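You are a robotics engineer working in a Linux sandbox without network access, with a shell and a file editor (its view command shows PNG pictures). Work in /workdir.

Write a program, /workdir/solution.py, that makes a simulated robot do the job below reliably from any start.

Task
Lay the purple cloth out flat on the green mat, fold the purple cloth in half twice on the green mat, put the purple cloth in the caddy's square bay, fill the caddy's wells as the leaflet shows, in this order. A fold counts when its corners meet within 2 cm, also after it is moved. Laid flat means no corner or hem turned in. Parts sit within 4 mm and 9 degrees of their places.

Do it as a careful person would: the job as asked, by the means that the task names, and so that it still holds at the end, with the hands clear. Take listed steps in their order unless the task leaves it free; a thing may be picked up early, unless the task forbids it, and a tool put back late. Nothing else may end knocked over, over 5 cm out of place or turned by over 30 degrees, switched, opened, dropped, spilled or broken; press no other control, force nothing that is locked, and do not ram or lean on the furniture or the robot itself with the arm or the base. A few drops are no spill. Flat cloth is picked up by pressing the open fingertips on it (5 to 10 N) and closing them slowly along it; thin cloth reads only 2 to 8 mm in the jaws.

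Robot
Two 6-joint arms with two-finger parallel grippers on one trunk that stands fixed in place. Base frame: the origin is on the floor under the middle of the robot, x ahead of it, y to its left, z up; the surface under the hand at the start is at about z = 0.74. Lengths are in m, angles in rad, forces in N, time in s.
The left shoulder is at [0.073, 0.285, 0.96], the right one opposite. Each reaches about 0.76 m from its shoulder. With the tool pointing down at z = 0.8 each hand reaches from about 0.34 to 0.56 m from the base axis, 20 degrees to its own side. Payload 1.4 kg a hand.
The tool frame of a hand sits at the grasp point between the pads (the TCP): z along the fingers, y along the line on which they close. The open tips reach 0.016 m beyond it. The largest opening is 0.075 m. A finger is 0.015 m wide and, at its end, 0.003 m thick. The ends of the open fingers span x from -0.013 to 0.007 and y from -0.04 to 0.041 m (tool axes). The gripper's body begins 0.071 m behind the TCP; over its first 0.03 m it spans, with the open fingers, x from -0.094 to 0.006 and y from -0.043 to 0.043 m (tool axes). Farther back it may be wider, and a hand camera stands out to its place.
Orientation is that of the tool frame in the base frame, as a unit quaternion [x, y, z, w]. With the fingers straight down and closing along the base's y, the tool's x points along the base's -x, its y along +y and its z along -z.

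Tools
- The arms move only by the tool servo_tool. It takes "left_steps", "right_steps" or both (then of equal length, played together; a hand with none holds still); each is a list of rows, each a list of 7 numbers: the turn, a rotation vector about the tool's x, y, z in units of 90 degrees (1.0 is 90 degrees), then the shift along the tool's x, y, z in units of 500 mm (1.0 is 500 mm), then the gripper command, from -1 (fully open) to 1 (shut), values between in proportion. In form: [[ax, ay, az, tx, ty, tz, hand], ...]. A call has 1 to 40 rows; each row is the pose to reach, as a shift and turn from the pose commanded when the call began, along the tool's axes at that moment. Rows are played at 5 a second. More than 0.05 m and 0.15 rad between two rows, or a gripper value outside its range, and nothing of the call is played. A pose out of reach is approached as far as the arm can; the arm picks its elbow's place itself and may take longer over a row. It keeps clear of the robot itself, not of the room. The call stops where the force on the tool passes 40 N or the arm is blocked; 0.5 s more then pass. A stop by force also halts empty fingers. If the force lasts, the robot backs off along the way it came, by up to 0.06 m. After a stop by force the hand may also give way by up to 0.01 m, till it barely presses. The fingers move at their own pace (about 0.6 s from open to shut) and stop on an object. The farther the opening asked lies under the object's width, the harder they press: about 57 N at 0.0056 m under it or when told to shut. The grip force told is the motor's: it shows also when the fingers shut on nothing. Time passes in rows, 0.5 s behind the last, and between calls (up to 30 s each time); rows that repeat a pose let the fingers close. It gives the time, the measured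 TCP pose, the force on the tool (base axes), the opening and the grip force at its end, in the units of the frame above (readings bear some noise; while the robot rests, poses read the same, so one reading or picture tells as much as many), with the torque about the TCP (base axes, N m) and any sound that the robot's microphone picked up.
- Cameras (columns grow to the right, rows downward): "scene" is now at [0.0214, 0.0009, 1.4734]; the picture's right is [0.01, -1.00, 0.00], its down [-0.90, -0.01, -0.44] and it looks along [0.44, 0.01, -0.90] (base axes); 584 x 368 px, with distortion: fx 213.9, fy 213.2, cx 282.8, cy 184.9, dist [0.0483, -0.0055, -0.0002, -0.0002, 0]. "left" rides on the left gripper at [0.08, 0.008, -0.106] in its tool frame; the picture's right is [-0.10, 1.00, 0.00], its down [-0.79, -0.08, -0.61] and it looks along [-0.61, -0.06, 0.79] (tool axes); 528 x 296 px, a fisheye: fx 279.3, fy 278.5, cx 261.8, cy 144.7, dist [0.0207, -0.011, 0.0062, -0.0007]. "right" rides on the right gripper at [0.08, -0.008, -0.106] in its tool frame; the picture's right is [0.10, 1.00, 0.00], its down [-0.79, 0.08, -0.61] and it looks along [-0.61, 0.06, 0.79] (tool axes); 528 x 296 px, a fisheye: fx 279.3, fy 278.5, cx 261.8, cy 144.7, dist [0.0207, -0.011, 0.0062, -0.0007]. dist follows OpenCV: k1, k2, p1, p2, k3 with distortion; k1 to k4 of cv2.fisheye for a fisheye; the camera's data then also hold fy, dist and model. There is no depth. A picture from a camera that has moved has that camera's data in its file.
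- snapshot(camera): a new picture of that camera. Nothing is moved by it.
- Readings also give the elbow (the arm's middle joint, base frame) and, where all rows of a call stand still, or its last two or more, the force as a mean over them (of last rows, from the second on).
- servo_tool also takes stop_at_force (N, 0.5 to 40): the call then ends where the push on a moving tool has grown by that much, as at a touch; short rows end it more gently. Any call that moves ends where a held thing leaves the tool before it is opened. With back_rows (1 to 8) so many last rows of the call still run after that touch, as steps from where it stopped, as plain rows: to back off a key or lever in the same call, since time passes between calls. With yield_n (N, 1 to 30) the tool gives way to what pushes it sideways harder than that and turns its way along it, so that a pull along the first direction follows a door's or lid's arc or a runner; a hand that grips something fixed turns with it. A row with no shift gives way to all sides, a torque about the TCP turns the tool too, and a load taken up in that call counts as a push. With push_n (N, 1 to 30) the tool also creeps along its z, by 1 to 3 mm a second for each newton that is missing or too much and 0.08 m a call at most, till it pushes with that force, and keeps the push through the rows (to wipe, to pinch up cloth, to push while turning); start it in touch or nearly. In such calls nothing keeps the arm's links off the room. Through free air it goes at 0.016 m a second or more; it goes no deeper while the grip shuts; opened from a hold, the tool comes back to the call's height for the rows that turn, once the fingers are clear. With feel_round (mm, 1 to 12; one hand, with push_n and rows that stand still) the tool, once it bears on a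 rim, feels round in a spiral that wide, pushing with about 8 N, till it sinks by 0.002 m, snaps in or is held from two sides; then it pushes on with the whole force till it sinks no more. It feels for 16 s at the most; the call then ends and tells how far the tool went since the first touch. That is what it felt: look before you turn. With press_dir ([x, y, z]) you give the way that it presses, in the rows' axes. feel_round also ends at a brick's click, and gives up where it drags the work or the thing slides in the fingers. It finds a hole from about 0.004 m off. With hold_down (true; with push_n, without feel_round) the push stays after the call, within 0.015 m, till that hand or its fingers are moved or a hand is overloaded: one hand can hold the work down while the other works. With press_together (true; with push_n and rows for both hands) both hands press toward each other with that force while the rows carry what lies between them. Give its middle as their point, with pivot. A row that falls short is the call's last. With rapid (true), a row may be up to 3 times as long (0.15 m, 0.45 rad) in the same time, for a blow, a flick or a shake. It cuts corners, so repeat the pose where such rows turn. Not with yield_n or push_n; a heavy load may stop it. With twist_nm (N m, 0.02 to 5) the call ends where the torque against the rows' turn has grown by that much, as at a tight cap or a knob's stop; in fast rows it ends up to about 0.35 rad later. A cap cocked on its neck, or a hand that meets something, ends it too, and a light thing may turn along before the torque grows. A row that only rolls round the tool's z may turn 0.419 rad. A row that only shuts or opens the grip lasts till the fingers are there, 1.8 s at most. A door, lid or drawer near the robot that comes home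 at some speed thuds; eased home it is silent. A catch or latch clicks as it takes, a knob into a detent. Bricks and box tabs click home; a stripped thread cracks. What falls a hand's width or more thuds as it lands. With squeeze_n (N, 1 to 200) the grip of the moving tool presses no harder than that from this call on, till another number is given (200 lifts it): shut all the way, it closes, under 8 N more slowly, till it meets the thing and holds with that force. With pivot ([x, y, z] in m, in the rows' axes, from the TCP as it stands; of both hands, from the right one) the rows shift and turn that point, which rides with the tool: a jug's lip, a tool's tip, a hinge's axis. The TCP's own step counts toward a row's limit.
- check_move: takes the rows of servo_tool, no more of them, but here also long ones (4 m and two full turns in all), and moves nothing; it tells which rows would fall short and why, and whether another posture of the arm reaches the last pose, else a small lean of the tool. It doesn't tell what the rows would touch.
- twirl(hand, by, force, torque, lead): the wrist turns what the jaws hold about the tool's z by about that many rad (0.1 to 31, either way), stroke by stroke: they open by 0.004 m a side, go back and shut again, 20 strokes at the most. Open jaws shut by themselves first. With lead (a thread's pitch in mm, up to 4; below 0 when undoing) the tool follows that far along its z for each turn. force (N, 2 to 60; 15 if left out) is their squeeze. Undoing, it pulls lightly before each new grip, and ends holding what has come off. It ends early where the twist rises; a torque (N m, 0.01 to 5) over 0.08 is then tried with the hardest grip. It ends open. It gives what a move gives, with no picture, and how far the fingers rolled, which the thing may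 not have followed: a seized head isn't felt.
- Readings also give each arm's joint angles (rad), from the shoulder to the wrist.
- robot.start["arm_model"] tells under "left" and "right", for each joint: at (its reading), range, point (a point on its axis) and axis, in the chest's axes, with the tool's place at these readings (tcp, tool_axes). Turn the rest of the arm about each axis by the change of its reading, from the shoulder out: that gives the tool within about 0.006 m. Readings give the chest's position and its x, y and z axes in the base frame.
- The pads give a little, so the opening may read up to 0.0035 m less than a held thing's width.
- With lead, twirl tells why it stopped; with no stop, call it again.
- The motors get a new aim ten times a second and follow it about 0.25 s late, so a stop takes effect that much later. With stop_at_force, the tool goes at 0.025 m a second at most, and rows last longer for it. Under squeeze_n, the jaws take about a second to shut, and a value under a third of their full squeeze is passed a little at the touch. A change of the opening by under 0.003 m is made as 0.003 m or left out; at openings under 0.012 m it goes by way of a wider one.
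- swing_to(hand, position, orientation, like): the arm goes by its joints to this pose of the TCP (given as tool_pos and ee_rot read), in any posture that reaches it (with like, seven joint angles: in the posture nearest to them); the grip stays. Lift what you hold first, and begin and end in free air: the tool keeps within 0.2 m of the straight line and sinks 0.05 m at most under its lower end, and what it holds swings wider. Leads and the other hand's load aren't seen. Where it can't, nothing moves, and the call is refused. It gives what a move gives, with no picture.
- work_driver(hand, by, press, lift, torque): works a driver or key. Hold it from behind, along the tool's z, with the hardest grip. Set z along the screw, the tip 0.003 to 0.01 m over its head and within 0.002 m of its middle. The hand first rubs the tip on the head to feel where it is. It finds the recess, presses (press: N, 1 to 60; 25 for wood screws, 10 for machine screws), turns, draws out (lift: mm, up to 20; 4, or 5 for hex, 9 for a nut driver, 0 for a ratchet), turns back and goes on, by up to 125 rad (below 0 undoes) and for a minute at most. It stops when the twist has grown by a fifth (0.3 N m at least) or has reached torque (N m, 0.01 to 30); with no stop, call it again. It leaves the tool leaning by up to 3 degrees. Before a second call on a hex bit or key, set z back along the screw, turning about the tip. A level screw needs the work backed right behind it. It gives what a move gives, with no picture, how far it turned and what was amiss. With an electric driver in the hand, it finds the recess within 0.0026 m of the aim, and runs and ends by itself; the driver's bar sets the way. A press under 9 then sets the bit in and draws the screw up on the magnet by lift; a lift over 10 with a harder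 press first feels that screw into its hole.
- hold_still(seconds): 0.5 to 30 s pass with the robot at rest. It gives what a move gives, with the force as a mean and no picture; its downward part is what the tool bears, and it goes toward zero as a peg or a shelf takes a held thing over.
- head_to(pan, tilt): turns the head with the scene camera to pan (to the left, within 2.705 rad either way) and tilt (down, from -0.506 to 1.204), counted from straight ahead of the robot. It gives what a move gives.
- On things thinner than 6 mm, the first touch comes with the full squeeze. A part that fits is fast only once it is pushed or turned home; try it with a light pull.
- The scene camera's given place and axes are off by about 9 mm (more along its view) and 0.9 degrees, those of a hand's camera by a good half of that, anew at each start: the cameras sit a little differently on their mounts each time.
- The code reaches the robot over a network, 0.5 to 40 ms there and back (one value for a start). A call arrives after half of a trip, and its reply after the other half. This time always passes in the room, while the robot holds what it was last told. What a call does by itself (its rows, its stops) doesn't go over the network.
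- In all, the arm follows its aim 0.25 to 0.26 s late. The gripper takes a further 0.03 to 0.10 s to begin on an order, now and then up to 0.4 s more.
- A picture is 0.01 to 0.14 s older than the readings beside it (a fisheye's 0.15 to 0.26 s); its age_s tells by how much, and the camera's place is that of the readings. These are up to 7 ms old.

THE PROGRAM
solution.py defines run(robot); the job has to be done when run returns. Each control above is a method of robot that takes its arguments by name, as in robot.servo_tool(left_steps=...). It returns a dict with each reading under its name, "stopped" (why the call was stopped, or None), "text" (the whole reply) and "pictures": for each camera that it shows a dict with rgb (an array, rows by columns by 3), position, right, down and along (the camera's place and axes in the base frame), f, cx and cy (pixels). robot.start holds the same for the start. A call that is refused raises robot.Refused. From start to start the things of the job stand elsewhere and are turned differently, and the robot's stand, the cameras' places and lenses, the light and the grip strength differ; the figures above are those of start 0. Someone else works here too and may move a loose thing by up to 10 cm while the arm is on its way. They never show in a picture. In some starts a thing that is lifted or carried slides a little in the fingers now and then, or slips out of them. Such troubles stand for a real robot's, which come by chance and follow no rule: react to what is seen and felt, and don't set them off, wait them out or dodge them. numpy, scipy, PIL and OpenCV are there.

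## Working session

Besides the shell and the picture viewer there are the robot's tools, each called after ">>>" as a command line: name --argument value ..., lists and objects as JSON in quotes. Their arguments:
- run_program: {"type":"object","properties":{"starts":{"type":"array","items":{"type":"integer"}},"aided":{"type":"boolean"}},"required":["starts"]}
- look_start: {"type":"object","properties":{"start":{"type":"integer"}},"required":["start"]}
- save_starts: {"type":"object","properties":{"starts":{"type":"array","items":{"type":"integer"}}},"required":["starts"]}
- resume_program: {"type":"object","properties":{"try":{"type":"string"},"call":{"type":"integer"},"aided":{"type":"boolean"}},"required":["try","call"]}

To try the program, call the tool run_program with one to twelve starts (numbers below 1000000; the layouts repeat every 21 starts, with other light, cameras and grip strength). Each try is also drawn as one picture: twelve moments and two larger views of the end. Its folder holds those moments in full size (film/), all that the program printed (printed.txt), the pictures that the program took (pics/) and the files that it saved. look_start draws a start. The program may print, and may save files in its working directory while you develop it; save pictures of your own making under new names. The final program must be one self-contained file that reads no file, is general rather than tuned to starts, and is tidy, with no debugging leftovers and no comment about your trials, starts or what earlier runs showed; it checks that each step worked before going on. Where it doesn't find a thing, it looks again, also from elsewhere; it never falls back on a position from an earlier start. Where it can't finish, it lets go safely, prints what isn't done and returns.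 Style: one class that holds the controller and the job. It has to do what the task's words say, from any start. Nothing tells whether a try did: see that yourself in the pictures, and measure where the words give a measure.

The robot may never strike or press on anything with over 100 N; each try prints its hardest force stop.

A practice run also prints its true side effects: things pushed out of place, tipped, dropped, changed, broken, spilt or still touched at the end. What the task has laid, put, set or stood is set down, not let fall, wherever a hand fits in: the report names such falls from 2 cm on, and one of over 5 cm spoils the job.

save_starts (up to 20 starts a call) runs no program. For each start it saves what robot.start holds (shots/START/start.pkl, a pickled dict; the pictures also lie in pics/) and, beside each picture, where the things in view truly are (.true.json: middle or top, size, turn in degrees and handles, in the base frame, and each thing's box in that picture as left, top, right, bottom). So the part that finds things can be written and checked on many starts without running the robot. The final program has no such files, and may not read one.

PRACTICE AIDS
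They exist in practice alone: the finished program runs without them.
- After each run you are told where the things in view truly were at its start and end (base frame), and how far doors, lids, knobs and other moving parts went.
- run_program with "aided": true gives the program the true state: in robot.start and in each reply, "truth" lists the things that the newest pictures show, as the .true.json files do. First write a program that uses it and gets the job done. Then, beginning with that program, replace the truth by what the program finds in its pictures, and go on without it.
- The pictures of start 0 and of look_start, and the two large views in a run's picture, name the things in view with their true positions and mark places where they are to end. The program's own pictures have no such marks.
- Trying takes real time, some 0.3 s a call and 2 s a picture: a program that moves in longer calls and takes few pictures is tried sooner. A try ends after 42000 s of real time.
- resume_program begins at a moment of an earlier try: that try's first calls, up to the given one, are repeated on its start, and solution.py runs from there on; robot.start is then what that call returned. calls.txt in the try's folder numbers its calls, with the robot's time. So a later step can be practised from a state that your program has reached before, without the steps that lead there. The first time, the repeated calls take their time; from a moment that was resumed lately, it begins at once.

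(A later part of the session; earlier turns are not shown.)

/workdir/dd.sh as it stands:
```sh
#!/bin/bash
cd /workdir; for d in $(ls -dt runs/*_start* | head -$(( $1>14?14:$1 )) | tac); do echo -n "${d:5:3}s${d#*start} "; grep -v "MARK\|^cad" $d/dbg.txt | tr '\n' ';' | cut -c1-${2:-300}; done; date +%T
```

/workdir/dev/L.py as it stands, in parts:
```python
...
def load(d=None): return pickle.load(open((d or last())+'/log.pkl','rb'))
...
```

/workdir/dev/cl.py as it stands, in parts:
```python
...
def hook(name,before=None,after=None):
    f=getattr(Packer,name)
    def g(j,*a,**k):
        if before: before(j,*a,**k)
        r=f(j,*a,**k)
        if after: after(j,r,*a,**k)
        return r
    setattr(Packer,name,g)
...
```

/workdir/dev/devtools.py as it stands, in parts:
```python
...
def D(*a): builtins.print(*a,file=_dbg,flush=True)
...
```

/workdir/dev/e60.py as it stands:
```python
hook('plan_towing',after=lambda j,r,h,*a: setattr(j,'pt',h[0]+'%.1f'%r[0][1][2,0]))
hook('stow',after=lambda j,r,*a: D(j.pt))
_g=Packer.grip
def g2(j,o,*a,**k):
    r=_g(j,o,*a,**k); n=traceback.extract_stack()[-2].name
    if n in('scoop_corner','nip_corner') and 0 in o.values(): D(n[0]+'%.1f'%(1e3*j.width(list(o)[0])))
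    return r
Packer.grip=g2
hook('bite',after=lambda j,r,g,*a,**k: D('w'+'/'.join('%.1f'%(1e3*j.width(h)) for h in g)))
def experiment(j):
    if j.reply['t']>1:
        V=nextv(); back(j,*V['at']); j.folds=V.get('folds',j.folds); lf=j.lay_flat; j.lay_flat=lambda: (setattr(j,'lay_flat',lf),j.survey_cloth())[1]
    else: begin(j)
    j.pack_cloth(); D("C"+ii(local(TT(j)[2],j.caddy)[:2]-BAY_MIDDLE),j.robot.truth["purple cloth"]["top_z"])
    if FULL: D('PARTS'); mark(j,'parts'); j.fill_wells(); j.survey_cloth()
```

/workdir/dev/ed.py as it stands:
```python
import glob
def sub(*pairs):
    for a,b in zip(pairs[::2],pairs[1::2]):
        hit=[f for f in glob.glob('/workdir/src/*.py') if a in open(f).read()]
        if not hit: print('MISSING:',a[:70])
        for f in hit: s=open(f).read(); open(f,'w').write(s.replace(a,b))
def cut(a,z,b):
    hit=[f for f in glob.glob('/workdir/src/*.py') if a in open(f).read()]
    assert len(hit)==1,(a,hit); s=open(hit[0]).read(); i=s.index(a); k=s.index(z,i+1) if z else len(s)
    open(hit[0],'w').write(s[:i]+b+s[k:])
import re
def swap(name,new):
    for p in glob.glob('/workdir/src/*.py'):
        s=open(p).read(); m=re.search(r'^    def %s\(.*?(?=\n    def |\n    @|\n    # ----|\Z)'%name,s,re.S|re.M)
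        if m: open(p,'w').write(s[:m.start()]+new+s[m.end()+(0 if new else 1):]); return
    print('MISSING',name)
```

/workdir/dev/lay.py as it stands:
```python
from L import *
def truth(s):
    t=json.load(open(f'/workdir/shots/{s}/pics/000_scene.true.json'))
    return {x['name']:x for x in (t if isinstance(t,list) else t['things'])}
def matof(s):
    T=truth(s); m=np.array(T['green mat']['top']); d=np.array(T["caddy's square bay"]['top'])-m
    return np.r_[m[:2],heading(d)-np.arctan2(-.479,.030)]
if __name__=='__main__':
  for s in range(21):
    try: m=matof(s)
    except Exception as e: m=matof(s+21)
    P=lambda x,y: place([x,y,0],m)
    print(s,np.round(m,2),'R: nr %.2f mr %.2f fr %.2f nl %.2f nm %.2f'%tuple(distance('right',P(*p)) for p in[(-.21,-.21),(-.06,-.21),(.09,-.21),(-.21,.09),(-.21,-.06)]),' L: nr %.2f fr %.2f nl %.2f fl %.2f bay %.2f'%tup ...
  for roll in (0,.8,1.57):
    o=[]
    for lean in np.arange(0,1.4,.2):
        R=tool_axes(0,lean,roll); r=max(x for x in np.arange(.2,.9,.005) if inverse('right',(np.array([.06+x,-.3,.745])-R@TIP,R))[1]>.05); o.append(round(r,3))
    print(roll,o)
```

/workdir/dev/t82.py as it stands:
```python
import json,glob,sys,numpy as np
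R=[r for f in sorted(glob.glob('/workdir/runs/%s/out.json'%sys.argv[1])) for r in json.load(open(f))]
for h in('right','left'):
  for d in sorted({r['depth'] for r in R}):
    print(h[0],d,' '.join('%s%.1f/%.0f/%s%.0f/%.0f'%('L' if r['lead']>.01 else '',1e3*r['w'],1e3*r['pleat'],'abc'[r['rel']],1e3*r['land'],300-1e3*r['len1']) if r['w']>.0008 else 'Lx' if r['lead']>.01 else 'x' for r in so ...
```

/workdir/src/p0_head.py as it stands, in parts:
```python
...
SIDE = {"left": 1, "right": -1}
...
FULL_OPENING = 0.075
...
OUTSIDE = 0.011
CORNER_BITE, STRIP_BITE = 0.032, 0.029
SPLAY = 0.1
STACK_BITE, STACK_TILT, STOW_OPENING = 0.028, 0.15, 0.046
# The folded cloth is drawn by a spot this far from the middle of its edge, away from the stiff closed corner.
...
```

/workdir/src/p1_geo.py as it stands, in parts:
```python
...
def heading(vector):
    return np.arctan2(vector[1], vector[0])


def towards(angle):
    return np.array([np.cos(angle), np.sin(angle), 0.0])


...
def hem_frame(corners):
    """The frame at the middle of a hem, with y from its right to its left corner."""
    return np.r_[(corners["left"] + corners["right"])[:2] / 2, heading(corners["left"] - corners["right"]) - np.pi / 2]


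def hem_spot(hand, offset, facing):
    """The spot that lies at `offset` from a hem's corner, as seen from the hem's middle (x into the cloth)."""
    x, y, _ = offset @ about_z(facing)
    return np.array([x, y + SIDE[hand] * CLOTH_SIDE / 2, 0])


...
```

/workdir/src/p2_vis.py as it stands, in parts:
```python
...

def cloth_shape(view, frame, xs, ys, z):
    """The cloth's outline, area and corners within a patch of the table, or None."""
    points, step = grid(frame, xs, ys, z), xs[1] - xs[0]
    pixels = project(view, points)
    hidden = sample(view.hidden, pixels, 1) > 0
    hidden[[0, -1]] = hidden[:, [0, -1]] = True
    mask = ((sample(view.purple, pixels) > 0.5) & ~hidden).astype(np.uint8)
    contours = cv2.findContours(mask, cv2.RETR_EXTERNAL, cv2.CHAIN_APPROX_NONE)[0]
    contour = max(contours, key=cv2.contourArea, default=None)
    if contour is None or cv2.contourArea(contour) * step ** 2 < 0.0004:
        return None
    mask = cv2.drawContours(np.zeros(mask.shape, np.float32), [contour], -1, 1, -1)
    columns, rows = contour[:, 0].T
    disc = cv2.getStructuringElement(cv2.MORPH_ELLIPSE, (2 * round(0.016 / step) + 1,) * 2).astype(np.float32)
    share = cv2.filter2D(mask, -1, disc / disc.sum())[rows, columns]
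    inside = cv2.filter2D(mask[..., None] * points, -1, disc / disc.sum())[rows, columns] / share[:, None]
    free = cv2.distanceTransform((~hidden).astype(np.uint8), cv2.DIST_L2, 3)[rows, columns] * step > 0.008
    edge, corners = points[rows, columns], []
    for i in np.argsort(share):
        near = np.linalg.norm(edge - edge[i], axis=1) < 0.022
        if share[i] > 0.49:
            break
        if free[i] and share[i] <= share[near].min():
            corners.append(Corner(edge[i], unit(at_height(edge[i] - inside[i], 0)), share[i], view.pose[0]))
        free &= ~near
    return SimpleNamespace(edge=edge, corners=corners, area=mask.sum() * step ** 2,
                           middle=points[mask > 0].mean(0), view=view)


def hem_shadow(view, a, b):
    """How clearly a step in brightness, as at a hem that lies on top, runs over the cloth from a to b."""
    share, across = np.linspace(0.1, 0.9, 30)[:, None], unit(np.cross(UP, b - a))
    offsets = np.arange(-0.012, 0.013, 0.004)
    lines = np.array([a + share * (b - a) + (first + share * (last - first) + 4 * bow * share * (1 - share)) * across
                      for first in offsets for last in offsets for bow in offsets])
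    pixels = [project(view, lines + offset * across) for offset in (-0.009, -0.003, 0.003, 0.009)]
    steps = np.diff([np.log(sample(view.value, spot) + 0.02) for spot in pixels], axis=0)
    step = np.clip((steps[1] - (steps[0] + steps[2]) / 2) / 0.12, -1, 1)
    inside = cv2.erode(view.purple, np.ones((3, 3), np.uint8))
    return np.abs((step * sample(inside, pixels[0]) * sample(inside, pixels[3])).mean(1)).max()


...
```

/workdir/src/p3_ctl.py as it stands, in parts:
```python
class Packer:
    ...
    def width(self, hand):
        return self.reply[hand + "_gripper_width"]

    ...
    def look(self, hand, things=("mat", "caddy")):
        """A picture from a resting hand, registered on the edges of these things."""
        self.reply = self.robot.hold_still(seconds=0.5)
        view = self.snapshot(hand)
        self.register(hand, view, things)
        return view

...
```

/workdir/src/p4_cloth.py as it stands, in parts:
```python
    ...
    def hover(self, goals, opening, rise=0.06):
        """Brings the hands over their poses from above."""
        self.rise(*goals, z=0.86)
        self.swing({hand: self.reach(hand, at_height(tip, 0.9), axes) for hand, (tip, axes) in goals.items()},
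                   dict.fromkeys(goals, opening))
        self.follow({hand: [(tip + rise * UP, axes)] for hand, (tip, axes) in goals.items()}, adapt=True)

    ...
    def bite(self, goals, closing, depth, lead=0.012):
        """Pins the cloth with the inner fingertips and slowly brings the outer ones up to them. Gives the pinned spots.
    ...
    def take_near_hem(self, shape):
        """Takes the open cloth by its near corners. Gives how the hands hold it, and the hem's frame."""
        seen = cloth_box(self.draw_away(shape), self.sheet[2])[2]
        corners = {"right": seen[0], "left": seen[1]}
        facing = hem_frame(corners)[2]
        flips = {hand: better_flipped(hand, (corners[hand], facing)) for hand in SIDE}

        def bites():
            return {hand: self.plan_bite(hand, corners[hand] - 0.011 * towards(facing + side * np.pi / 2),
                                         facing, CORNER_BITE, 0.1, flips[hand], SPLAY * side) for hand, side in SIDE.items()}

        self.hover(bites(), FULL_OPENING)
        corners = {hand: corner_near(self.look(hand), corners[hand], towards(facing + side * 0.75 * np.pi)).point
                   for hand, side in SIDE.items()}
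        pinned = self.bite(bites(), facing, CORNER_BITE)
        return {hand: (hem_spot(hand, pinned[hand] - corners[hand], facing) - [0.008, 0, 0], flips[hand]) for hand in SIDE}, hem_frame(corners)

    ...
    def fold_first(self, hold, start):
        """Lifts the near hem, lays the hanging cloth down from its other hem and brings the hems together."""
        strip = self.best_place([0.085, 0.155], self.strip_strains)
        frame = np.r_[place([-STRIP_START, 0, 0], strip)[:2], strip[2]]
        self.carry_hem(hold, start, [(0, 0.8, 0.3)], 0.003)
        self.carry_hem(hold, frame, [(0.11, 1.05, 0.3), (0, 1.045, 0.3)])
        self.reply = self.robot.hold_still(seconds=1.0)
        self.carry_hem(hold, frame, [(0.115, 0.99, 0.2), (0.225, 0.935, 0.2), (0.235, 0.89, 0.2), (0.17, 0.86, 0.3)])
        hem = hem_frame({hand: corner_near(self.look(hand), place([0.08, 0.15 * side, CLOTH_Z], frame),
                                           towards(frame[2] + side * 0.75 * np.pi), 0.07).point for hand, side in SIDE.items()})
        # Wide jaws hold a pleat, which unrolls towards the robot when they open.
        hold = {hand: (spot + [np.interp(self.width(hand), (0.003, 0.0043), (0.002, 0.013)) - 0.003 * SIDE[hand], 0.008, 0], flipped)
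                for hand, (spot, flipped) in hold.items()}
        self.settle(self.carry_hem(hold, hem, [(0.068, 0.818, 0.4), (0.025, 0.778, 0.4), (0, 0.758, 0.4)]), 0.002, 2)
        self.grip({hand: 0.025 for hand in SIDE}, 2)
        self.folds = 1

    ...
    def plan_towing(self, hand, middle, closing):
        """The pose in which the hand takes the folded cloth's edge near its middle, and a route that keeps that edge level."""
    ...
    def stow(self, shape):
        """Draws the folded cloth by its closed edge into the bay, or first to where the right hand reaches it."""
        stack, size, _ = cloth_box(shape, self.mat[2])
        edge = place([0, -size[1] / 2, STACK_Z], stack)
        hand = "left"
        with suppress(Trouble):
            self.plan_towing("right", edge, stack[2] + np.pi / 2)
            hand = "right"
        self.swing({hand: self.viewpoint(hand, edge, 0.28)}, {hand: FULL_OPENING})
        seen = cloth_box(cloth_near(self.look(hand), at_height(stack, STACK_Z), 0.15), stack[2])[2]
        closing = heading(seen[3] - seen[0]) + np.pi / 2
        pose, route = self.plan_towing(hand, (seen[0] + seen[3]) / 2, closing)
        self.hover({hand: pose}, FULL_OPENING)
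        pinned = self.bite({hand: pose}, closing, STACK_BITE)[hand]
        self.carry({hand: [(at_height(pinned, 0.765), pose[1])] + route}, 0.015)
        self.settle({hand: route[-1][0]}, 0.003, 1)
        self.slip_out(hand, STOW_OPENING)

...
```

>>> run_program --starts '[136,137,140,142,146,117]' --aided true

```text
start 136: the program ran to its end; ended at 422 s after 285 calls; force stops 0; side effects: none; picture: runs/171_start136/film.png
truly, at the start (base frame, m): purple cloth middle [0.482, 0.069, 0.749], its own corners [[0.571, 0.008, 0.762], [0.306, 0.12, 0.766], [0.362, 0.109, 0.748], [0.652, 0.096, 0.743]], 43% lying open; green mat top [0.548, 0.356, 0.741], turned -93.0 degrees; caddy's square bay top [0.554, -0.123, 0.745], turned -93.0 degrees; wax tin middle [0.314, -0.125, 0.76], turned -27.0 degrees; chrome paste tin middle [0.35, -0.248, 0.76], turned -39.0 degrees; alloy polish bottle middle [0.312, -0.05, 0.782], turned 32.0 degrees; touch-up paint bottle middle [0.354, -0.328, 0.77], turned 153.0 degrees; visor spray bottle middle [0.404, -0.327, 0.785], turned -62.0 degrees; saddle soap bottle middle [0.417, -0.05, 0.78], turned 150.0 degrees; spoke brush middle [0.394, -0.154, 0.777], turned 117.0 degrees; caddy middle [0.551, -0.184, 0.755], turned -93.0 degrees
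truly, at the end (base frame, m):

start 137: the program ran to its end; ended at 377 s after 267 calls; force stops 0; side effects: none; picture: runs/171_start137/film.png
truly, at the start (base frame, m): purple cloth middle [0.531, -0.209, 0.749], its own corners [[0.628, -0.255, 0.762], [0.349, -0.187, 0.766], [0.405, -0.189, 0.748], [0.693, -0.155, 0.743]], 43% lying open; green mat top [0.549, 0.085, 0.741], turned -83.0 degrees; caddy's square bay top [0.633, -0.387, 0.745], turned -83.0 degrees; wax tin middle [0.412, -0.489, 0.76], turned 68.0 degrees; chrome paste tin middle [0.462, -0.358, 0.76], turned -9.0 degrees; alloy polish bottle middle [0.499, -0.573, 0.782], turned 27.0 degrees; touch-up paint bottle middle [0.444, -0.639, 0.77], turned 32.0 degrees; visor spray bottle middle [0.435, -0.583, 0.785], turned -165.0 degrees; saddle soap bottle middle [0.396, -0.343, 0.78], turned -105.0 degrees; spoke brush middle [0.495, -0.501, 0.777], turned 171.0 degrees
truly, at the end (base frame, m):

start 140: the program ran to its end; ended at 468 s after 308 calls; force stops 0; side effects: none; picture: runs/171_start140/film.png
truly, at the start (base frame, m): purple cloth middle [0.511, 0.047, 0.749], its own corners [[0.604, -0.008, 0.762], [0.332, 0.086, 0.766], [0.388, 0.079, 0.748], [0.678, 0.085, 0.743]], 43% lying open; green mat top [0.557, 0.338, 0.741], turned -89.0 degrees; caddy's square bay top [0.596, -0.14, 0.745], turned -89.0 degrees; wax tin middle [0.418, -0.08, 0.76], turned -17.0 degrees; chrome paste tin middle [0.442, -0.241, 0.76], turned 85.0 degrees; alloy polish bottle middle [0.447, -0.323, 0.782], turned -72.0 degrees; touch-up paint bottle middle [0.341, -0.212, 0.77], turned 87.0 degrees; visor spray bottle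 middle [0.353, -0.359, 0.785], turned 80.0 degrees; saddle soap bottle middle [0.401, -0.165, 0.78], turned -20.0 degrees; spoke brush middle [0.331, -0.023, 0.777], turned 53.0 degrees; caddy middle [0.597, -0.201, 0.755], turned -89.0 degrees
truly, at the end (base frame, m):

start 142: the program ran to its end; ended at 397 s after 275 calls; force stops 0; side effects: none; picture: runs/171_start142/film.png
truly, at the start (base frame, m): purple cloth middle [0.491, -0.181, 0.749], its own corners [[0.589, -0.226, 0.762], [0.309, -0.16, 0.766], [0.366, -0.162, 0.748], [0.654, -0.126, 0.743]], 43% lying open; green mat top [0.507, 0.113, 0.741], turned -83.0 degrees; caddy's square bay top [0.595, -0.359, 0.745], turned -83.0 degrees; wax tin middle [0.443, -0.525, 0.76], turned 32.0 degrees; chrome paste tin middle [0.366, -0.461, 0.76], turned -83.0 degrees; alloy polish bottle middle [0.317, -0.226, 0.782], turned -176.0 degrees; touch-up paint bottle middle [0.447, -0.423, 0.77], turned -144.0 degrees; visor spray bottle middle [0.449, -0.604, 0.785], turned -143.0 degrees; saddle soap bottle middle [0.365, -0.397, 0.78], turned 143.0 degrees; spoke brush middle [0.441, -0.335, 0.777], turned 30.0 degrees
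truly, at the end (base frame, m):

start 146: the program ran to its end; ended at 387 s after 264 calls; force stops 0; side effects: none; picture: runs/171_start146/film.png
truly, at the start (base frame, m): purple cloth middle [0.516, -0.191, 0.749], its own corners [[0.617, -0.229, 0.762], [0.333, -0.183, 0.766], [0.389, -0.181, 0.748], [0.674, -0.124, 0.743]], 43% lying open; green mat top [0.511, 0.104, 0.741], turned -79.0 degrees; caddy's square bay top [0.631, -0.36, 0.745], turned -79.0 degrees; wax tin middle [0.493, -0.434, 0.76], turned -71.0 degrees; chrome paste tin middle [0.487, -0.528, 0.76], turned -114.0 degrees; alloy polish bottle middle [0.471, -0.35, 0.782], turned 72.0 degrees; touch-up paint bottle middle [0.429, -0.458, 0.77], turned 133.0 degrees; visor spray bottle middle [0.402, -0.535, 0.785], turned 51.0 degrees; saddle soap bottle middle [0.359, -0.311, 0.78], turned 93.0 degrees; spoke brush middle [0.479, -0.603, 0.777], turned 114.0 degrees
truly, at the end (base frame, m):

start 117: the program ran to its end; ended at 369 s after 261 calls; force stops 0; side effects: none; picture: runs/171_start117/film.png
truly, at the start (base frame, m): purple cloth middle [0.425, -0.22, 0.749], its own corners [[0.515, -0.279, 0.762], [0.247, -0.174, 0.766], [0.303, -0.184, 0.748], [0.593, -0.188, 0.743]], 43% lying open; green mat top [0.481, 0.069, 0.741], turned -91.0 degrees; caddy's square bay top [0.502, -0.41, 0.745], turned -91.0 degrees; wax tin middle [0.354, -0.432, 0.76], turned -89.0 degrees; chrome paste tin middle [0.328, -0.62, 0.76], turned 100.0 degrees; alloy polish bottle middle [0.352, -0.337, 0.782], turned -26.0 degrees; touch-up paint bottle middle [0.353, -0.501, 0.77], turned -58.0 degrees; visor spray bottle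 middle [0.259, -0.597, 0.785], turned 107.0 degrees; saddle soap bottle middle [0.26, -0.447, 0.78], turned 88.0 degrees; spoke brush middle [0.245, -0.385, 0.777], turned -16.0 degrees; caddy middle [0.501, -0.471, 0.755], turned -91.0 degrees
truly, at the end (base frame, m):
```

```bash
cd /workdir && python3 dev/t82.py '17[01]_*'
```

```text
r 0.014 2.5/26/a20/6 L2.2/14/b16/0 L2.7/18/c14/1 2.2/19/c18/3 3.4/27/c23/3 2.6/20/c16/8 L2.3/11/c11/-1
r 0.018 L2.9/28/a22/4 2.5/21/a15/3 4.0/27/a20/6 2.5/21/a19/3 L2.2/28/a23/5 3.0/24/a14/6 L2.8/28/b21/7 2.6/21/b16/2 2.2/23/b21/-2 L2.7/27/b18/4 L2.5/28/c21/6 L2.9/19/c15/2 2.5/21/c17/2 6.4/28/c26/3
r 0.022 2.9/25/a21/3 2.5/19/a18/2 2.6/23/a20/-1 L2.3/25/a24/1 L3.1/24/b18/7 2.5/23/b21/-0 2.9/27/b26/1 L2.2/25/b22/3 L4.0/31/c21/11 2.4/21/c21/-1 L2.4/32/c24/9 L6.4/31/c26/4 3.0/23/c20/2 3.4/28/c23/3
r 0.026 2.4/28/a24/4 L2.2/27/a24/4 2.6/25/b23/-1 2.3/23/b22/-0 L2.8/34/c30/4 2.5/22/c21/-0 L2.5/23/c23/-0
r 0.032 2.8/36/a33/4 2.6/28/a28/0 3.7/41/b34/8 L2.9/40/b34/5 2.9/36/b30/6 L2.9/40/b31/7 L2.7/29/b28/0
l 0.014 2.2/16/a17/-0 L1.1/15/b15/1 L1.6/12/c12/-0 2.2/14/c15/-1 2.2/14/c16/-1 1.9/13/c12/-1 Lx
l 0.018 L2.2/16/a15/-0 2.5/13/a12/4 2.2/16/a15/0 2.2/15/a14/1 L2.6/16/a16/-1 2.3/17/a14/2 L2.2/15/b17/-1 2.4/12/b12/-2 2.2/16/b14/2 L2.3/14/b13/-0 L3.1/14/c18/-1 L2.2/14/c12/1 2.5/20/c16/3 2.2/19/c19/0
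l 0.022 2.5/17/a14/-1 2.2/14/a15/-1 2.6/26/a26/0 L2.7/29/a27/1 L3.1/13/b15/-0 2.4/15/b14/-0 2.5/20/b20/-0 L2.8/21/b19/2 L2.5/18/c22/-1 2.4/18/c16/1 L2.2/16/c14/-1 L2.2/19/c19/-1 2.2/24/c28/-3 2.3/18/c18/0
l 0.026 2.4/29/a32/-2 L2.5/26/a28/1 2.6/29/b23/3 2.3/19/b15/0 L2.5/28/c29/0 2.4/17/c18/-2 L2.5/28/c26/4
l 0.032 3.1/29/a32/-2 3.0/28/a28/0 2.5/30/b33/-0 L2.5/29/b27/-0 2.9/30/b29/0 L2.6/30/b31/-1 L2.7/28/b25/4
```

```bash
cd /workdir && python3 - <<'E'
import json,glob,numpy as np
R=[r for f in sorted(glob.glob('runs/17[01]_*/out.json')) for r in json.load(open(f))]
for h in('right','left'):
  for d in (.018,.022,.026,.032):
    print(h[0],d,' '.join('%s%d:%.1f/%.0f/%.0f/%.0f'%('L' if r['lead']>.01 else '',r['k'],1e3*r['w0'],1e3*r['at'],1e3*r['pleat'],300-1e3*r['len0']) for r in sorted(R,key=lambda r:r['k']) if r['h']==h and r['depth']==d))
E
grep -n "def hem_spot" -A8 src/*.py | cut -d- -f3-; cat dev/t81.py | head -30
```

```text
r 0.018 L0:3.2/22/19/-3 0:2.5/20/21/1 0:3.0/17/24/3 L1:3.2/20/28/2 1:2.5/14/21/3 1:6.7/17/28/2 L1:2.6/19/28/8 L1:2.7/20/27/6 3:2.5/18/21/4 L4:2.8/25/28/11 4:2.9/14/21/4 4:2.2/15/23/-1 L6:3.1/30/28/8 6:6.6/17/27/7
r 0.022 L0:3.4/22/24/0 L0:2.6/22/32/1 0:2.5/17/19/-0 L1:7.0/21/31/9 2:2.5/17/23/4 L2:2.7/20/25/4 L3:4.7/17/31/4 3:2.9/28/27/-0 3:3.8/16/28/1 4:3.6/31/25/1 5:3.0/19/23/-2 6:2.5/19/21/-0 L6:6.4/33/25/3 6:3.7/20/23/-1
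r 0.026 L2:6.2/23/34/6 L2:4.3/25/23/2 3:2.4/20/28/0 3:4.1/20/25/0 L4:2.5/27/27/3 4:2.7/20/23/3 5:2.5/17/22/5
r 0.032 2:3.1/29/36/3 2:6.7/20/28/5 L4:3.3/31/40/1 5:6.8/32/41/6 L5:7.9/24/40/2 6:3.2/35/36/3 L6:7.2/28/29/-1
l 0.018 L0:2.5/20/14/2 0:2.5/17/13/5 0:2.3/17/17/-0 L1:2.4/15/16/1 1:2.5/14/20/4 1:2.5/17/19/-1 L1:2.6/17/16/-1 L1:2.3/17/14/2 3:2.5/20/15/-2 L4:4.7/24/14/-1 4:6.6/12/12/-2 4:2.2/15/16/3 L6:5.3/28/15/-0 6:2.9/13/16/-1
l 0.022 L0:3.1/16/13/2 L0:2.4/18/16/-1 0:2.2/15/14/2 L1:2.4/17/19/-1 2:2.5/14/15/-0 L2:2.7/21/29/-0 L3:2.5/27/18/0 3:2.9/18/20/4 3:2.7/14/18/1 4:2.9/20/17/-0 5:3.0/17/26/2 6:2.5/16/18/-2 L6:2.8/32/21/-1 6:2.6/26/24/0
l 0.026 L2:2.5/22/28/-0 L2:2.5/28/28/3 3:2.6/21/29/1 3:2.6/19/29/0 L4:2.5/26/26/1 4:2.7/18/19/0 5:2.4/23/17/-0
l 0.032 2:3.1/26/29/0 2:3.3/21/28/-1 L4:2.5/26/29/-0 5:2.5/34/30/-1 L5:3.3/31/30/-2 6:4.0/32/30/-1 L6:8.0/26/28/4
src/p1_geo.py:60:def hem_spot(hand, offset, facing):
    """The spot that lies at `offset` from a hem's corner, as seen from the hem's middle (x into the cloth)."""
    x, y, _ = offset @ about_z(facing)
    return np.array([x, y + SIDE[hand] * CLOTH_SIDE / 2, 0])


def towing_track(start, trailing, end, oversteer):
    """Stations (x, y, heading of the tail) for towing the folded cloth down the y axis so that it arrives straight."""
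    head, track = at_height(start, 0), []
from lay import *
import re
rows=[]
for d in sorted(glob.glob('/workdir/runs/15[89]_*')+glob.glob('/workdir/runs/167_*')):
    t=open(d+'/dbg.txt').read(); f1=re.search(r'@\d+ A(-?\d+)/(-?\d+) B(-?\d+)/(-?\d+)\n',t); f2=re.search(r'A(-?\d+)/(-?\d+) B\S+ D(-?\d+)/(-?\d+) M',t)
    L=load(d); e=[e for e in L if e.get('tag','').startswith('fold_first r')][0]; s=int(d.split('start')[1])%21; e2=[x for x in L if x.get('tag')=='Xc1'][0]
    try: tm=matof(s)
    except Exception: tm=matof(s+21)
    cc=lambda e: place(local([x for x in e['truth'] if x['name']=='purple cloth'][0]['own_corners'],tm),e['mat'])
    T=cc(e); T2=cc(e2); p,R=e['tool']; tip=p+R@TIP; fr=np.r_[T[3,:2],heading(T[2]-T[3])-np.pi/2]
    lag=np.load(d+'/lag.npy'); lag=lag[lag[:,0]<0]; k=np.linalg.norm(lag[:,-3:]-e['reply']['right_tool_pos'],axis=1).argmin()
    err=pickle.load(open(d+'/state_%d.pkl'%e2['n'],'rb'))['errors']['right']; out=[]
    for r in lag[k+1:k+5]:
        P,A=true_pose('right',r[8:14],err); q=local(P+A@TIP,fr)
        if q[2]<.8: out.append('%.0f/%.0f'%(1e3*q[0],1e3*q[2]-741))
    sh=cloth_shape(vw(e2),e['mat'],np.arange(-0.36,0.36,0.002),np.arange(-0.72,0.4,0.002),.755); E=local(sh.edge,fr); far=E[(E[:,0]>.1)&(np.abs(E[:,1]-.04)<.02),0].mean()
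    u=int(f2[1])-int(f2[3]); rows.append((u,'%s f1 %s u%d look %.0f/%.0f Dmove %.0f crease %.0f'%(d[-3:],f1[1],u,1e3*local(tip,fr)[0],1e3*tip[2]-741,1e3*local(T2[3],fr)[0],1e3*far),*out))
for r in sorted(rows): print(*r[1:])
```

```bash
cd /workdir && python3 - <<'E'
import re
s=open('src/p2_vis.py').read()
i=s.index('def cloth_shape'); k=s.index('def hem_shadow') if s.index('def hem_shadow')>i else len(s)
print(re.findall(r'^def (\w+)',s,re.M))
j=s.index('def cloth_shape'); e=[m.start() for m in re.finditer(r'^def (part|caddy)',s,re.M) if m.start()>j]
print(s[j:e[0] if e else None])
E
cat d3.sh
```

```text
['half_level', 'make_view', 'project', 'rays', 'on_plane', 'sample', 'grid', 'image_normals', 'find_edges', 'match_edges', 'mat_edges', 'caddy_edges', 'finger_edges', 'hand_mask', 'fit_edges', 'search_edges', 'cloth_shape', 'hem_shadow', 'cloth_near', 'corner_near', 'outer_corner', 'edge_near', 'corner_at', 'cloth_box', 'caddy_guess', 'part_radius', 'edge_field', 'part_misfit', 'part_guesses', 'part_mask', 'part_edges', 'fit_part']
def cloth_shape(view, frame, xs, ys, z):
    """The cloth's outline, area and corners within a patch of the table, or None."""
    points, step = grid(frame, xs, ys, z), xs[1] - xs[0]
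    pixels = project(view, points)
    hidden = sample(view.hidden, pixels, 1) > 0
    hidden[[0, -1]] = hidden[:, [0, -1]] = True
    mask = ((sample(view.purple, pixels) > 0.5) & ~hidden).astype(np.uint8)
    contours = cv2.findContours(mask, cv2.RETR_EXTERNAL, cv2.CHAIN_APPROX_NONE)[0]
    contour = max(contours, key=cv2.contourArea, default=None)
    if contour is None or cv2.contourArea(contour) * step ** 2 < 0.0004:
        return None
    mask = cv2.drawContours(np.zeros(mask.shape, np.float32), [contour], -1, 1, -1)
    columns, rows = contour[:, 0].T
    disc = cv2.getStructuringElement(cv2.MORPH_ELLIPSE, (2 * round(0.016 / step) + 1,) * 2).astype(np.float32)
    share = cv2.filter2D(mask, -1, disc / disc.sum())[rows, columns]
    inside = cv2.filter2D(mask[..., None] * points, -1, disc / disc.sum())[rows, columns] / share[:, None]
    free = cv2.distanceTransform((~hidden).astype(np.uint8), cv2.DIST_L2, 3)[rows, columns] * step > 0.008
    edge, corners = points[rows, columns], []
    for i in np.argsort(share):
        near = np.linalg.norm(edge - edge[i], axis=1) < 0.022
        if share[i] > 0.49:
            break
        if free[i] and share[i] <= share[near].min():
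            corners.append(Corner(edge[i], unit(at_height(edge[i] - inside[i], 0)), share[i], view.pose[0]))
        free &= ~near
    return SimpleNamespace(edge=edge, corners=corners, area=mask.sum() * step ** 2,
                           middle=points[mask > 0].mean(0), view=view)


def hem_shadow(view, a, b):
    """How clearly a step in brightness, as at a hem that lies on top, runs over the cloth from a to b."""
    share, across = np.linspace(0.1, 0.9, 30)[:, None], unit(np.cross(UP, b - a))
    offsets = np.arange(-0.012, 0.013, 0.004)
    lines = np.array([a + share * (b - a) + (first + share * (last - first) + 4 * bow * share * (1 - share)) * across
                      for first in offsets for last in offsets for bow in offsets])
    pixels = [project(view, lines + offset * across) for offset in (-0.009, -0.003, 0.003, 0.009)]
    steps = np.diff([np.log(sample(view.value, spot) + 0.02) for spot in pixels], axis=0)
    step = np.clip((steps[1] - (steps[0] + steps[2]) / 2) / 0.12, -1, 1)
    inside = cv2.erode(view.purple, np.ones((3, 3), np.uint8))
    return np.abs((step * sample(inside, pixels[0]) * sample(inside, pixels[3])).mean(1)).max()


def cloth_near(view, point, half=0.08):
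    steps = np.arange(-half, half, 0.001)
    shape = cloth_shape(view, (point[0], point[1], 0), steps, steps, point[2])
    if shape is None:
        raise Trouble("the cloth is not where it was expected")
    return shape


def corner_near(view, point, outward, within=0.035):
    """The cloth's corner that points `outward` close to `point`."""
    costs = [(np.linalg.norm(corner.point - point) + 0.3 * corner.share, corner)
             for corner in cloth_near(view, point).corners
             if corner.outward @ outward > 0.6 and np.linalg.norm(corner.point - point) < within]
    if not costs:
        raise Trouble("a corner of the cloth is not where it was expected")
    return min(costs, key=lambda entry: entry[0])[1]


def outer_corner(view, point, facing, side):
    """The near corner, on this side, of a box round all the layers that end close to `point`."""
    edge = local(cloth_near(view, point, 0.04).edge, (0, 0, facing))
    return place([np.percentile(edge[:, 0], 5), np.percentile(edge[:, 1], 50 + 45 * side), point[2]], (0, 0, facing))


def edge_near(view, point, inward):
    """Where a line through `point` along the heading `inward` enters the cloth."""
    edge = local(cloth_near(view, point, 0.035).edge, (*point[:2], inward))
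    return point + np.percentile(edge[np.argsort(np.abs(edge[:, 1]))[:32], 0], 20) * towards(inward)


def corner_at(corner, z):
    """The corner moved along its line of sight to another height."""
    ray = corner.point - corner.eye
    return corner._replace(point=corner.eye + ray * (z - corner.eye[2]) / ray[2])


def cloth_box(shape, yaw):
    """The smallest box round the cloth: its frame, its sides, and the cloth's own corners in it.

    The corners come in the order near right, near left, far left, far right.
    """
    turned = np.radians(cv2.minAreaRect(shape.edge[:, :2].astype(np.float32))[2])
    yaw += wrap(turned - yaw, np.pi / 2)
    edge = local(shape.edge, (0, 0, yaw))
    frame = np.r_[place((edge.min(0) + edge.max(0)) / 2, (0, 0, yaw))[:2], yaw]
    corners = shape.edge[(edge[:, :2] @ [[-1, -1, 1, 1], [-1, 1, 1, -1]]).argmax(0)]
    return frame, np.ptp(edge[:, :2], axis=0), corners



#!/bin/bash
cd /workdir; python3 - "$@" <<'P'
import sys,glob,os,re
for d in sorted(glob.glob('runs/*_start*'),key=os.path.getmtime)[-int(sys.argv[1]):]:
    t=open(d+'/dbg.txt').read().replace('the ','').replace(' bottle',''); a,_,b=t.partition('PARTS')
    a=';'.join(l.strip() for l in a.split('\n') if l.strip() and not re.match('cad|WRONG|MARK',l))
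    dips=len(re.findall(r'^n\d+\(',b,re.M))
    b=';'.join(l.strip() for l in b.split('\n') if l.strip() and not re.match(r'cad|WRONG|#|l\d|n\d|-?\d|OK|CADDY',l))
    print(d[5:].replace('_start','s'),a[:620],'|| dips',dips,b[:330].replace('MARK end ','@'))
P
```

```bash
cd /workdir && python3 - <<'E'
import sys; sys.path.insert(0,'dev')
from ed import *
sub('''        closing = heading(seen[3] - seen[0]) + np.pi / 2
        pose, route = self.plan_towing(hand, (seen[0] + seen[3]) / 2, closing)
        self.hover({hand: pose}, FULL_OPENING)
        pinned = self.bite({hand: pose}, closing, STACK_BITE)[hand]''',
'''        edge, closing = (seen[0] + seen[3]) / 2, heading(seen[3] - seen[0]) + np.pi / 2
        self.hover({hand: self.plan_towing(hand, edge, closing)[0]}, FULL_OPENING)
        pose, route = self.plan_towing(hand, edge_near(self.look(hand), edge, closing), closing)
        pinned = self.bite({hand: pose}, closing, STACK_BITE)[hand]''',
'STACK_BITE, STACK_TILT, STOW_OPENING = 0.028,','STACK_BITE, STACK_TILT, STOW_OPENING = 0.024,',
'CORNER_BITE, STRIP_BITE = 0.032, 0.029','''CORNER_BITE, STRIP_BITE = 0.021, 0.029
# A bite at a corner takes up this much of the cloth's length.
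PLEAT = {"left": 0.017, "right": 0.024}''',
'''        pinned = self.bite(bites(), facing, CORNER_BITE)
        return {hand: (hem_spot(hand, pinned[hand] - corners[hand], facing) - [0.008, 0, 0], flips[hand]) for hand in SIDE}, hem_frame(corners)''',
'''        pinned = self.bite(bites(), facing, CORNER_BITE, 0.005)
        spots = {hand: hem_spot(hand, pinned[hand] - corners[hand], facing) * [0, 1, 0] + [PLEAT[hand], 0, 0] for hand in SIDE}
        return {hand: (spots[hand], flips[hand]) for hand in SIDE}, hem_frame(corners)''',
'''        # Wide jaws hold a pleat, which unrolls towards the robot when they open.
        hold = {hand: (spot + [np.interp(self.width(hand), (0.003, 0.0043), (0.002, 0.013)) - 0.003 * SIDE[hand], 0.008, 0], flipped)
                for hand, (spot, flipped) in hold.items()}''',
'''        # The lower layer is left to stand out at the right end, so that the next bite takes it too.
        hold = {hand: (spot + [0, 0.007, 0], flipped) for hand, (spot, flipped) in hold.items()}''')
E
cat >> dev/e60.py <<'E'
_en=edge_near
def edge_near(v,p,c):
    global EDGE
    EDGE=r=_en(v,p,c)
    if traceback.extract_stack()[-2].name=='stow': D('e%.0f'%(1e3*(r-p)@towards(c)))
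    return r
hook('bite',after=lambda j,r,g,c,*a: j.folds and D('p%.0f'%(1e3*(list(r.values())[0]-EDGE)@towards(c))))
E
./mk.sh dev/cl.py dev/pa.py dev/ca.py dev/half.py dev/e60.py; cat dev/half.py dev/full.py; echo "[dict(at=('171_start137',78),folds=0)]" > dev/variant.txt; ls runs/171_start137/state_* | head -20
```

```text
UNDEFINED EDGE <lambda>
NO ATTR pt 2168
FULL=False
FULL=True
runs/171_start137/state_102.pkl
runs/171_start137/state_128.pkl
runs/171_start137/state_155.pkl
runs/171_start137/state_182.pkl
runs/171_start137/state_207.pkl
runs/171_start137/state_234.pkl
runs/171_start137/state_262.pkl
runs/171_start137/state_42.pkl
runs/171_start137/state_76.pkl
runs/171_start137/state_end.pkl
```

>>> run_program --starts '[149]' --aided true

```text
start 149: the program ran to its end; ended at 295 s after 180 calls; force stops 0; side effects: none; picture: runs/172_start149/film.png
truly, at the start (base frame, m): purple cloth middle [0.501, 0.01, 0.749], its own corners [[0.594, -0.045, 0.762], [0.322, 0.05, 0.766], [0.378, 0.042, 0.748], [0.668, 0.048, 0.743]], 43% lying open; green mat top [0.548, 0.301, 0.741], turned -89.0 degrees; caddy's square bay top [0.585, -0.177, 0.745], turned -89.0 degrees; wax tin middle [0.412, -0.128, 0.76], turned -57.0 degrees; chrome paste tin middle [0.372, -0.392, 0.76], turned -126.0 degrees; alloy polish bottle middle [0.427, -0.319, 0.782], turned -61.0 degrees; touch-up paint bottle middle [0.361, -0.295, 0.77], turned 110.0 degrees; visor spray bottle middle [0.364, -0.221, 0.785], turned -42.0 degrees; saddle soap bottle middle [0.31, -0.083, 0.78], turned 64.0 degrees; spoke brush middle [0.422, -0.212, 0.777], turned 42.0 degrees; caddy middle [0.586, -0.238, 0.755], turned -89.0 degrees
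truly, at the end (base frame, m):
```

```bash
cd /workdir && ./dd.sh 1 500
```

```text
172s149 n7.4;s2.7;@77 open 1.0 s295;w2.7/4.3;@108 A2/9 B7/5;w5.1;p30;tow133(-6 -124)-3deg;@149 A2/19 B6/7 D-3/8 M19;e-2;w8.2;p24;r-0.4;@175 A-2/17 B4/6 D-4/3 M17;C(-86 61) 0.78;
00:51:32
```

>>> run_program --starts '[150,151,152,153,154,155,156,157,158,159,160]' --aided true

```text
start 150: the program ran to its end; ended at 292 s after 190 calls; force stops 0; side effects: none; picture: runs/173_start150/film.png
truly, at the start (base frame, m): purple cloth middle [0.547, 0.027, 0.749], its own corners [[0.631, -0.041, 0.762], [0.375, 0.091, 0.766], [0.43, 0.075, 0.748], [0.718, 0.041, 0.743]], 43% lying open; green mat top [0.633, 0.309, 0.741], turned -97.0 degrees; caddy's square bay top [0.605, -0.17, 0.745], turned -97.0 degrees; wax tin middle [0.457, -0.186, 0.76], turned -97.0 degrees; chrome paste tin middle [0.376, -0.358, 0.76], turned -109.0 degrees; alloy polish bottle middle [0.419, -0.284, 0.782], turned -168.0 degrees; touch-up paint bottle middle [0.451, -0.083, 0.77], turned -45.0 degrees; visor spray bottle middle [0.367, -0.117, 0.785], turned 2.0 degrees; saddle soap bottle middle [0.354, -0.186, 0.78], turned 33.0 degrees; spoke brush middle [0.329, -0.271, 0.777], turned 82.0 degrees
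truly, at the end (base frame, m):

start 151: the program ran to its end; ended at 315 s after 177 calls; force stops 0; side effects: none; picture: runs/173_start151/film.png
truly, at the start (base frame, m): purple cloth middle [0.485, 0.067, 0.749], its own corners [[0.561, -0.01, 0.762], [0.322, 0.151, 0.766], [0.375, 0.129, 0.748], [0.656, 0.061, 0.743]], 43% lying open; green mat top [0.604, 0.336, 0.741], turned -104.0 degrees; caddy's square bay top [0.519, -0.136, 0.745], turned -104.0 degrees; wax tin middle [0.35, -0.135, 0.76], turned 37.0 degrees; chrome paste tin middle [0.296, -0.302, 0.76], turned -45.0 degrees; alloy polish bottle middle [0.336, -0.237, 0.782], turned -118.0 degrees; touch-up paint bottle middle [0.283, -0.121, 0.77], turned 80.0 degrees; visor spray bottle middle [0.225, -0.309, 0.785], turned 80.0 degrees; saddle soap bottle middle [0.289, -0.025, 0.78], turned -131.0 degrees; spoke brush middle [0.202, -0.25, 0.777], turned 137.0 degrees; caddy middle [0.504, -0.195, 0.755], turned -104.0 degrees; polishing kit leaflet middle [0.752, -0.222, 0.873], turned -105.0 degrees
truly, at the end (base frame, m):

start 152: the program ran to its end; ended at 303 s after 183 calls; force stops 0; side effects: none; picture: runs/173_start152/film.png
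truly, at the start (base frame, m): purple cloth middle [0.496, 0.03, 0.749], its own corners [[0.598, -0.005, 0.762], [0.313, 0.033, 0.766], [0.369, 0.036, 0.748], [0.652, 0.101, 0.743]], 43% lying open; green mat top [0.483, 0.324, 0.741], turned -77.0 degrees; caddy's square bay top [0.616, -0.136, 0.745], turned -77.0 degrees; wax tin middle [0.434, -0.325, 0.76], turned 78.0 degrees; chrome paste tin middle [0.519, -0.397, 0.76], turned 119.0 degrees; alloy polish bottle middle [0.332, -0.085, 0.782], turned -128.0 degrees; touch-up paint bottle middle [0.457, -0.171, 0.77], turned 120.0 degrees; visor spray bottle middle [0.402, -0.161, 0.785], turned -155.0 degrees; saddle soap bottle middle [0.453, -0.089, 0.78], turned -150.0 degrees; spoke brush middle [0.43, -0.229, 0.777], turned -91.0 degrees; caddy middle [0.63, -0.196, 0.755], turned -77.0 degrees
truly, at the end (base frame, m):

start 153: the program ran to its end; ended at 277 s after 171 calls; force stops 0; side effects: none; picture: runs/173_start153/film.png
truly, at the start (base frame, m): purple cloth middle [0.402, -0.211, 0.749], its own corners [[0.491, -0.272, 0.762], [0.225, -0.161, 0.766], [0.281, -0.172, 0.748], [0.571, -0.183, 0.743]], 43% lying open; green mat top [0.465, 0.076, 0.741], turned -92.0 degrees; caddy's square bay top [0.475, -0.403, 0.745], turned -92.0 degrees; wax tin middle [0.285, -0.437, 0.76], turned 117.0 degrees; chrome paste tin middle [0.298, -0.593, 0.76], turned 167.0 degrees; alloy polish bottle middle [0.216, -0.639, 0.782], turned -40.0 degrees; touch-up paint bottle middle [0.237, -0.309, 0.77], turned 69.0 degrees; visor spray bottle middle [0.25, -0.529, 0.785], turned 114.0 degrees; saddle soap bottle middle [0.312, -0.524, 0.78], turned -96.0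 degrees; spoke brush middle [0.217, -0.38, 0.777], turned -76.0 degrees; caddy middle [0.473, -0.464, 0.755], turned -92.0 degrees; polishing kit leaflet middle [0.704, -0.385, 0.873], turned -90.0 degrees
truly, at the end (base frame, m):

start 154: the program ran to its end; ended at 318 s after 196 calls; force stops 0; side effects: none; picture: runs/173_start154/film.png
truly, at the start (base frame, m): purple cloth middle [0.459, 0.081, 0.749], its own corners [[0.562, 0.047, 0.762], [0.276, 0.081, 0.766], [0.332, 0.086, 0.748], [0.614, 0.154, 0.743]], 43% lying open; green mat top [0.442, 0.375, 0.741], turned -77.0 degrees; caddy's square bay top [0.582, -0.084, 0.745], turned -77.0 degrees; wax tin middle [0.43, -0.119, 0.76], turned -78.0 degrees; chrome paste tin middle [0.496, -0.331, 0.76], turned -81.0 degrees; alloy polish bottle middle [0.392, -0.057, 0.782], turned 8.0 degrees; touch-up paint bottle middle [0.318, -0.111, 0.77], turned 51.0 degrees; visor spray bottle middle [0.422, -0.281, 0.785], turned -30.0 degrees; saddle soap bottle middle [0.37, -0.153, 0.78], turned 107.0 degrees; spoke brush middle [0.39, -0.361, 0.777], turned -106.0 degrees
truly, at the end (base frame, m):

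start 155: the program ran to its end; ended at 318 s after 176 calls; force stops 0; side effects: none; picture: runs/173_start155/film.png
truly, at the start (base frame, m): purple cloth middle [0.429, 0.107, 0.749], its own corners [[0.517, 0.046, 0.762], [0.253, 0.159, 0.766], [0.308, 0.148, 0.748], [0.598, 0.133, 0.743]], 43% lying open; green mat top [0.495, 0.394, 0.741], turned -93.0 degrees; caddy's square bay top [0.5, -0.085, 0.745], turned -93.0 degrees; wax tin middle [0.306, -0.125, 0.76], turned 164.0 degrees; chrome paste tin middle [0.352, -0.001, 0.76], turned 111.0 degrees; alloy polish bottle middle [0.244, -0.031, 0.782], turned 36.0 degrees; touch-up paint bottle middle [0.243, -0.194, 0.77], turned -21.0 degrees; visor spray bottle middle [0.348, -0.193, 0.785], turned 21.0 degrees; saddle soap bottle middle [0.261, -0.256, 0.78], turned -136.0 degrees; spoke brush middle [0.338, -0.313, 0.777], turned -81.0 degrees; caddy middle [0.496, -0.146, 0.755], turned -93.0 degrees
truly, at the end (base frame, m):

start 156: the program ran to its end; ended at 317 s after 195 calls; force stops 0; side effects: none; picture: runs/173_start156/film.png
truly, at the start (base frame, m): purple cloth middle [0.444, 0.077, 0.749], its own corners [[0.552, 0.077, 0.762], [0.27, 0.02, 0.766], [0.322, 0.042, 0.748], [0.568, 0.195, 0.743]], 43% lying open; green mat top [0.335, 0.351, 0.741], turned -58.0 degrees; caddy's square bay top [0.612, -0.041, 0.745], turned -58.0 degrees; wax tin middle [0.456, -0.142, 0.76], turned 160.0 degrees; chrome paste tin middle [0.543, -0.28, 0.76], turned -63.0 degrees; alloy polish bottle middle [0.486, -0.214, 0.782], turned 154.0 degrees; touch-up paint bottle middle [0.546, -0.206, 0.77], turned -146.0 degrees;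 visor spray bottle middle [0.487, -0.337, 0.785], turned -43.0 degrees; saddle soap bottle middle [0.374, -0.101, 0.78], turned -163.0 degrees; spoke brush middle [0.415, -0.217, 0.777], turned 168.0 degrees
truly, at the end (base frame, m):

start 157: the program ran to its end; ended at 292 s after 177 calls; force stops 0; side effects: none; picture: runs/173_start157/film.png
truly, at the start (base frame, m): purple cloth middle [0.482, 0.069, 0.749], its own corners [[0.571, 0.008, 0.762], [0.306, 0.12, 0.766], [0.362, 0.109, 0.748], [0.652, 0.096, 0.743]], 43% lying open; green mat top [0.548, 0.356, 0.741], turned -93.0 degrees; caddy's square bay top [0.554, -0.123, 0.745], turned -93.0 degrees; wax tin middle [0.314, -0.125, 0.76], turned -27.0 degrees; chrome paste tin middle [0.35, -0.248, 0.76], turned -39.0 degrees; alloy polish bottle middle [0.312, -0.05, 0.782], turned 32.0 degrees; touch-up paint bottle middle [0.354, -0.328, 0.77], turned 153.0 degrees; visor spray bottle middle [0.404, -0.327, 0.785], turned -62.0 degrees; saddle soap bottle middle [0.417, -0.05, 0.78], turned 150.0 degrees; spoke brush middle [0.394, -0.154, 0.777], turned 117.0 degrees; caddy middle [0.551, -0.184, 0.755], turned -93.0 degrees; polishing kit leaflet middle [0.779, -0.16, 0.873], turned -96.0 degrees
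truly, at the end (base frame, m):

start 158: the program ran to its end; ended at 297 s after 174 calls; force stops 0; side effects: none; picture: runs/173_start158/film.png
truly, at the start (base frame, m): purple cloth middle [0.531, -0.209, 0.749], its own corners [[0.628, -0.255, 0.762], [0.349, -0.187, 0.766], [0.405, -0.189, 0.748], [0.693, -0.155, 0.743]], 43% lying open; green mat top [0.549, 0.085, 0.741], turned -83.0 degrees; caddy's square bay top [0.633, -0.387, 0.745], turned -83.0 degrees; wax tin middle [0.412, -0.489, 0.76], turned 68.0 degrees; chrome paste tin middle [0.462, -0.358, 0.76], turned -9.0 degrees; alloy polish bottle middle [0.499, -0.573, 0.782], turned 27.0 degrees; touch-up paint bottle middle [0.444, -0.639, 0.77], turned 32.0 degrees; visor spray bottle middle [0.435, -0.583, 0.785], turned -165.0 degrees; saddle soap bottle middle [0.396, -0.343, 0.78], turned -105.0 degrees; spoke brush middle [0.495, -0.501, 0.777], turned 171.0 degrees
truly, at the end (base frame, m):

start 159: the program ran to its end; ended at 272 s after 170 calls; force stops 0; side effects: none; picture: runs/173_start159/film.png
truly, at the start (base frame, m): purple cloth middle [0.425, -0.22, 0.749], its own corners [[0.515, -0.279, 0.762], [0.247, -0.174, 0.766], [0.303, -0.184, 0.748], [0.593, -0.188, 0.743]], 43% lying open; green mat top [0.481, 0.069, 0.741], turned -91.0 degrees; caddy's square bay top [0.502, -0.41, 0.745], turned -91.0 degrees; wax tin middle [0.354, -0.432, 0.76], turned -89.0 degrees; chrome paste tin middle [0.328, -0.62, 0.76], turned 100.0 degrees; alloy polish bottle middle [0.352, -0.337, 0.782], turned -26.0 degrees; touch-up paint bottle middle [0.353, -0.501, 0.77], turned -58.0 degrees; visor spray bottle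 middle [0.258, -0.597, 0.785], turned 107.0 degrees; saddle soap bottle middle [0.259, -0.447, 0.78], turned 88.0 degrees; spoke brush middle [0.245, -0.385, 0.777], turned -16.0 degrees; caddy middle [0.501, -0.471, 0.755], turned -91.0 degrees
truly, at the end (base frame, m):

start 160: the program ran to its end; ended at 284 s after 175 calls; force stops 0; side effects: none; picture: runs/173_start160/film.png
truly, at the start (base frame, m): purple cloth middle [0.466, -0.228, 0.749], its own corners [[0.565, -0.271, 0.762], [0.284, -0.21, 0.766], [0.341, -0.211, 0.748], [0.628, -0.17, 0.744]], 42% lying open; green mat top [0.499, 0.062, 0.741], turned -82.0 degrees; caddy's square bay top [0.593, -0.408, 0.745], turned -82.0 degrees; wax tin middle [0.367, -0.499, 0.76], turned 136.0 degrees; chrome paste tin middle [0.439, -0.627, 0.76], turned 69.0 degrees; alloy polish bottle middle [0.345, -0.366, 0.782], turned -81.0 degrees; touch-up paint bottle middle [0.451, -0.516, 0.77], turned -21.0 degrees; visor spray bottle middle [0.41, -0.563, 0.785], turned -87.0 degrees; saddle soap bottle middle [0.43, -0.404, 0.78], turned 171.0 degrees; spoke brush middle [0.334, -0.569, 0.777], turned 102.0 degrees
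truly, at the end (base frame, m):
```

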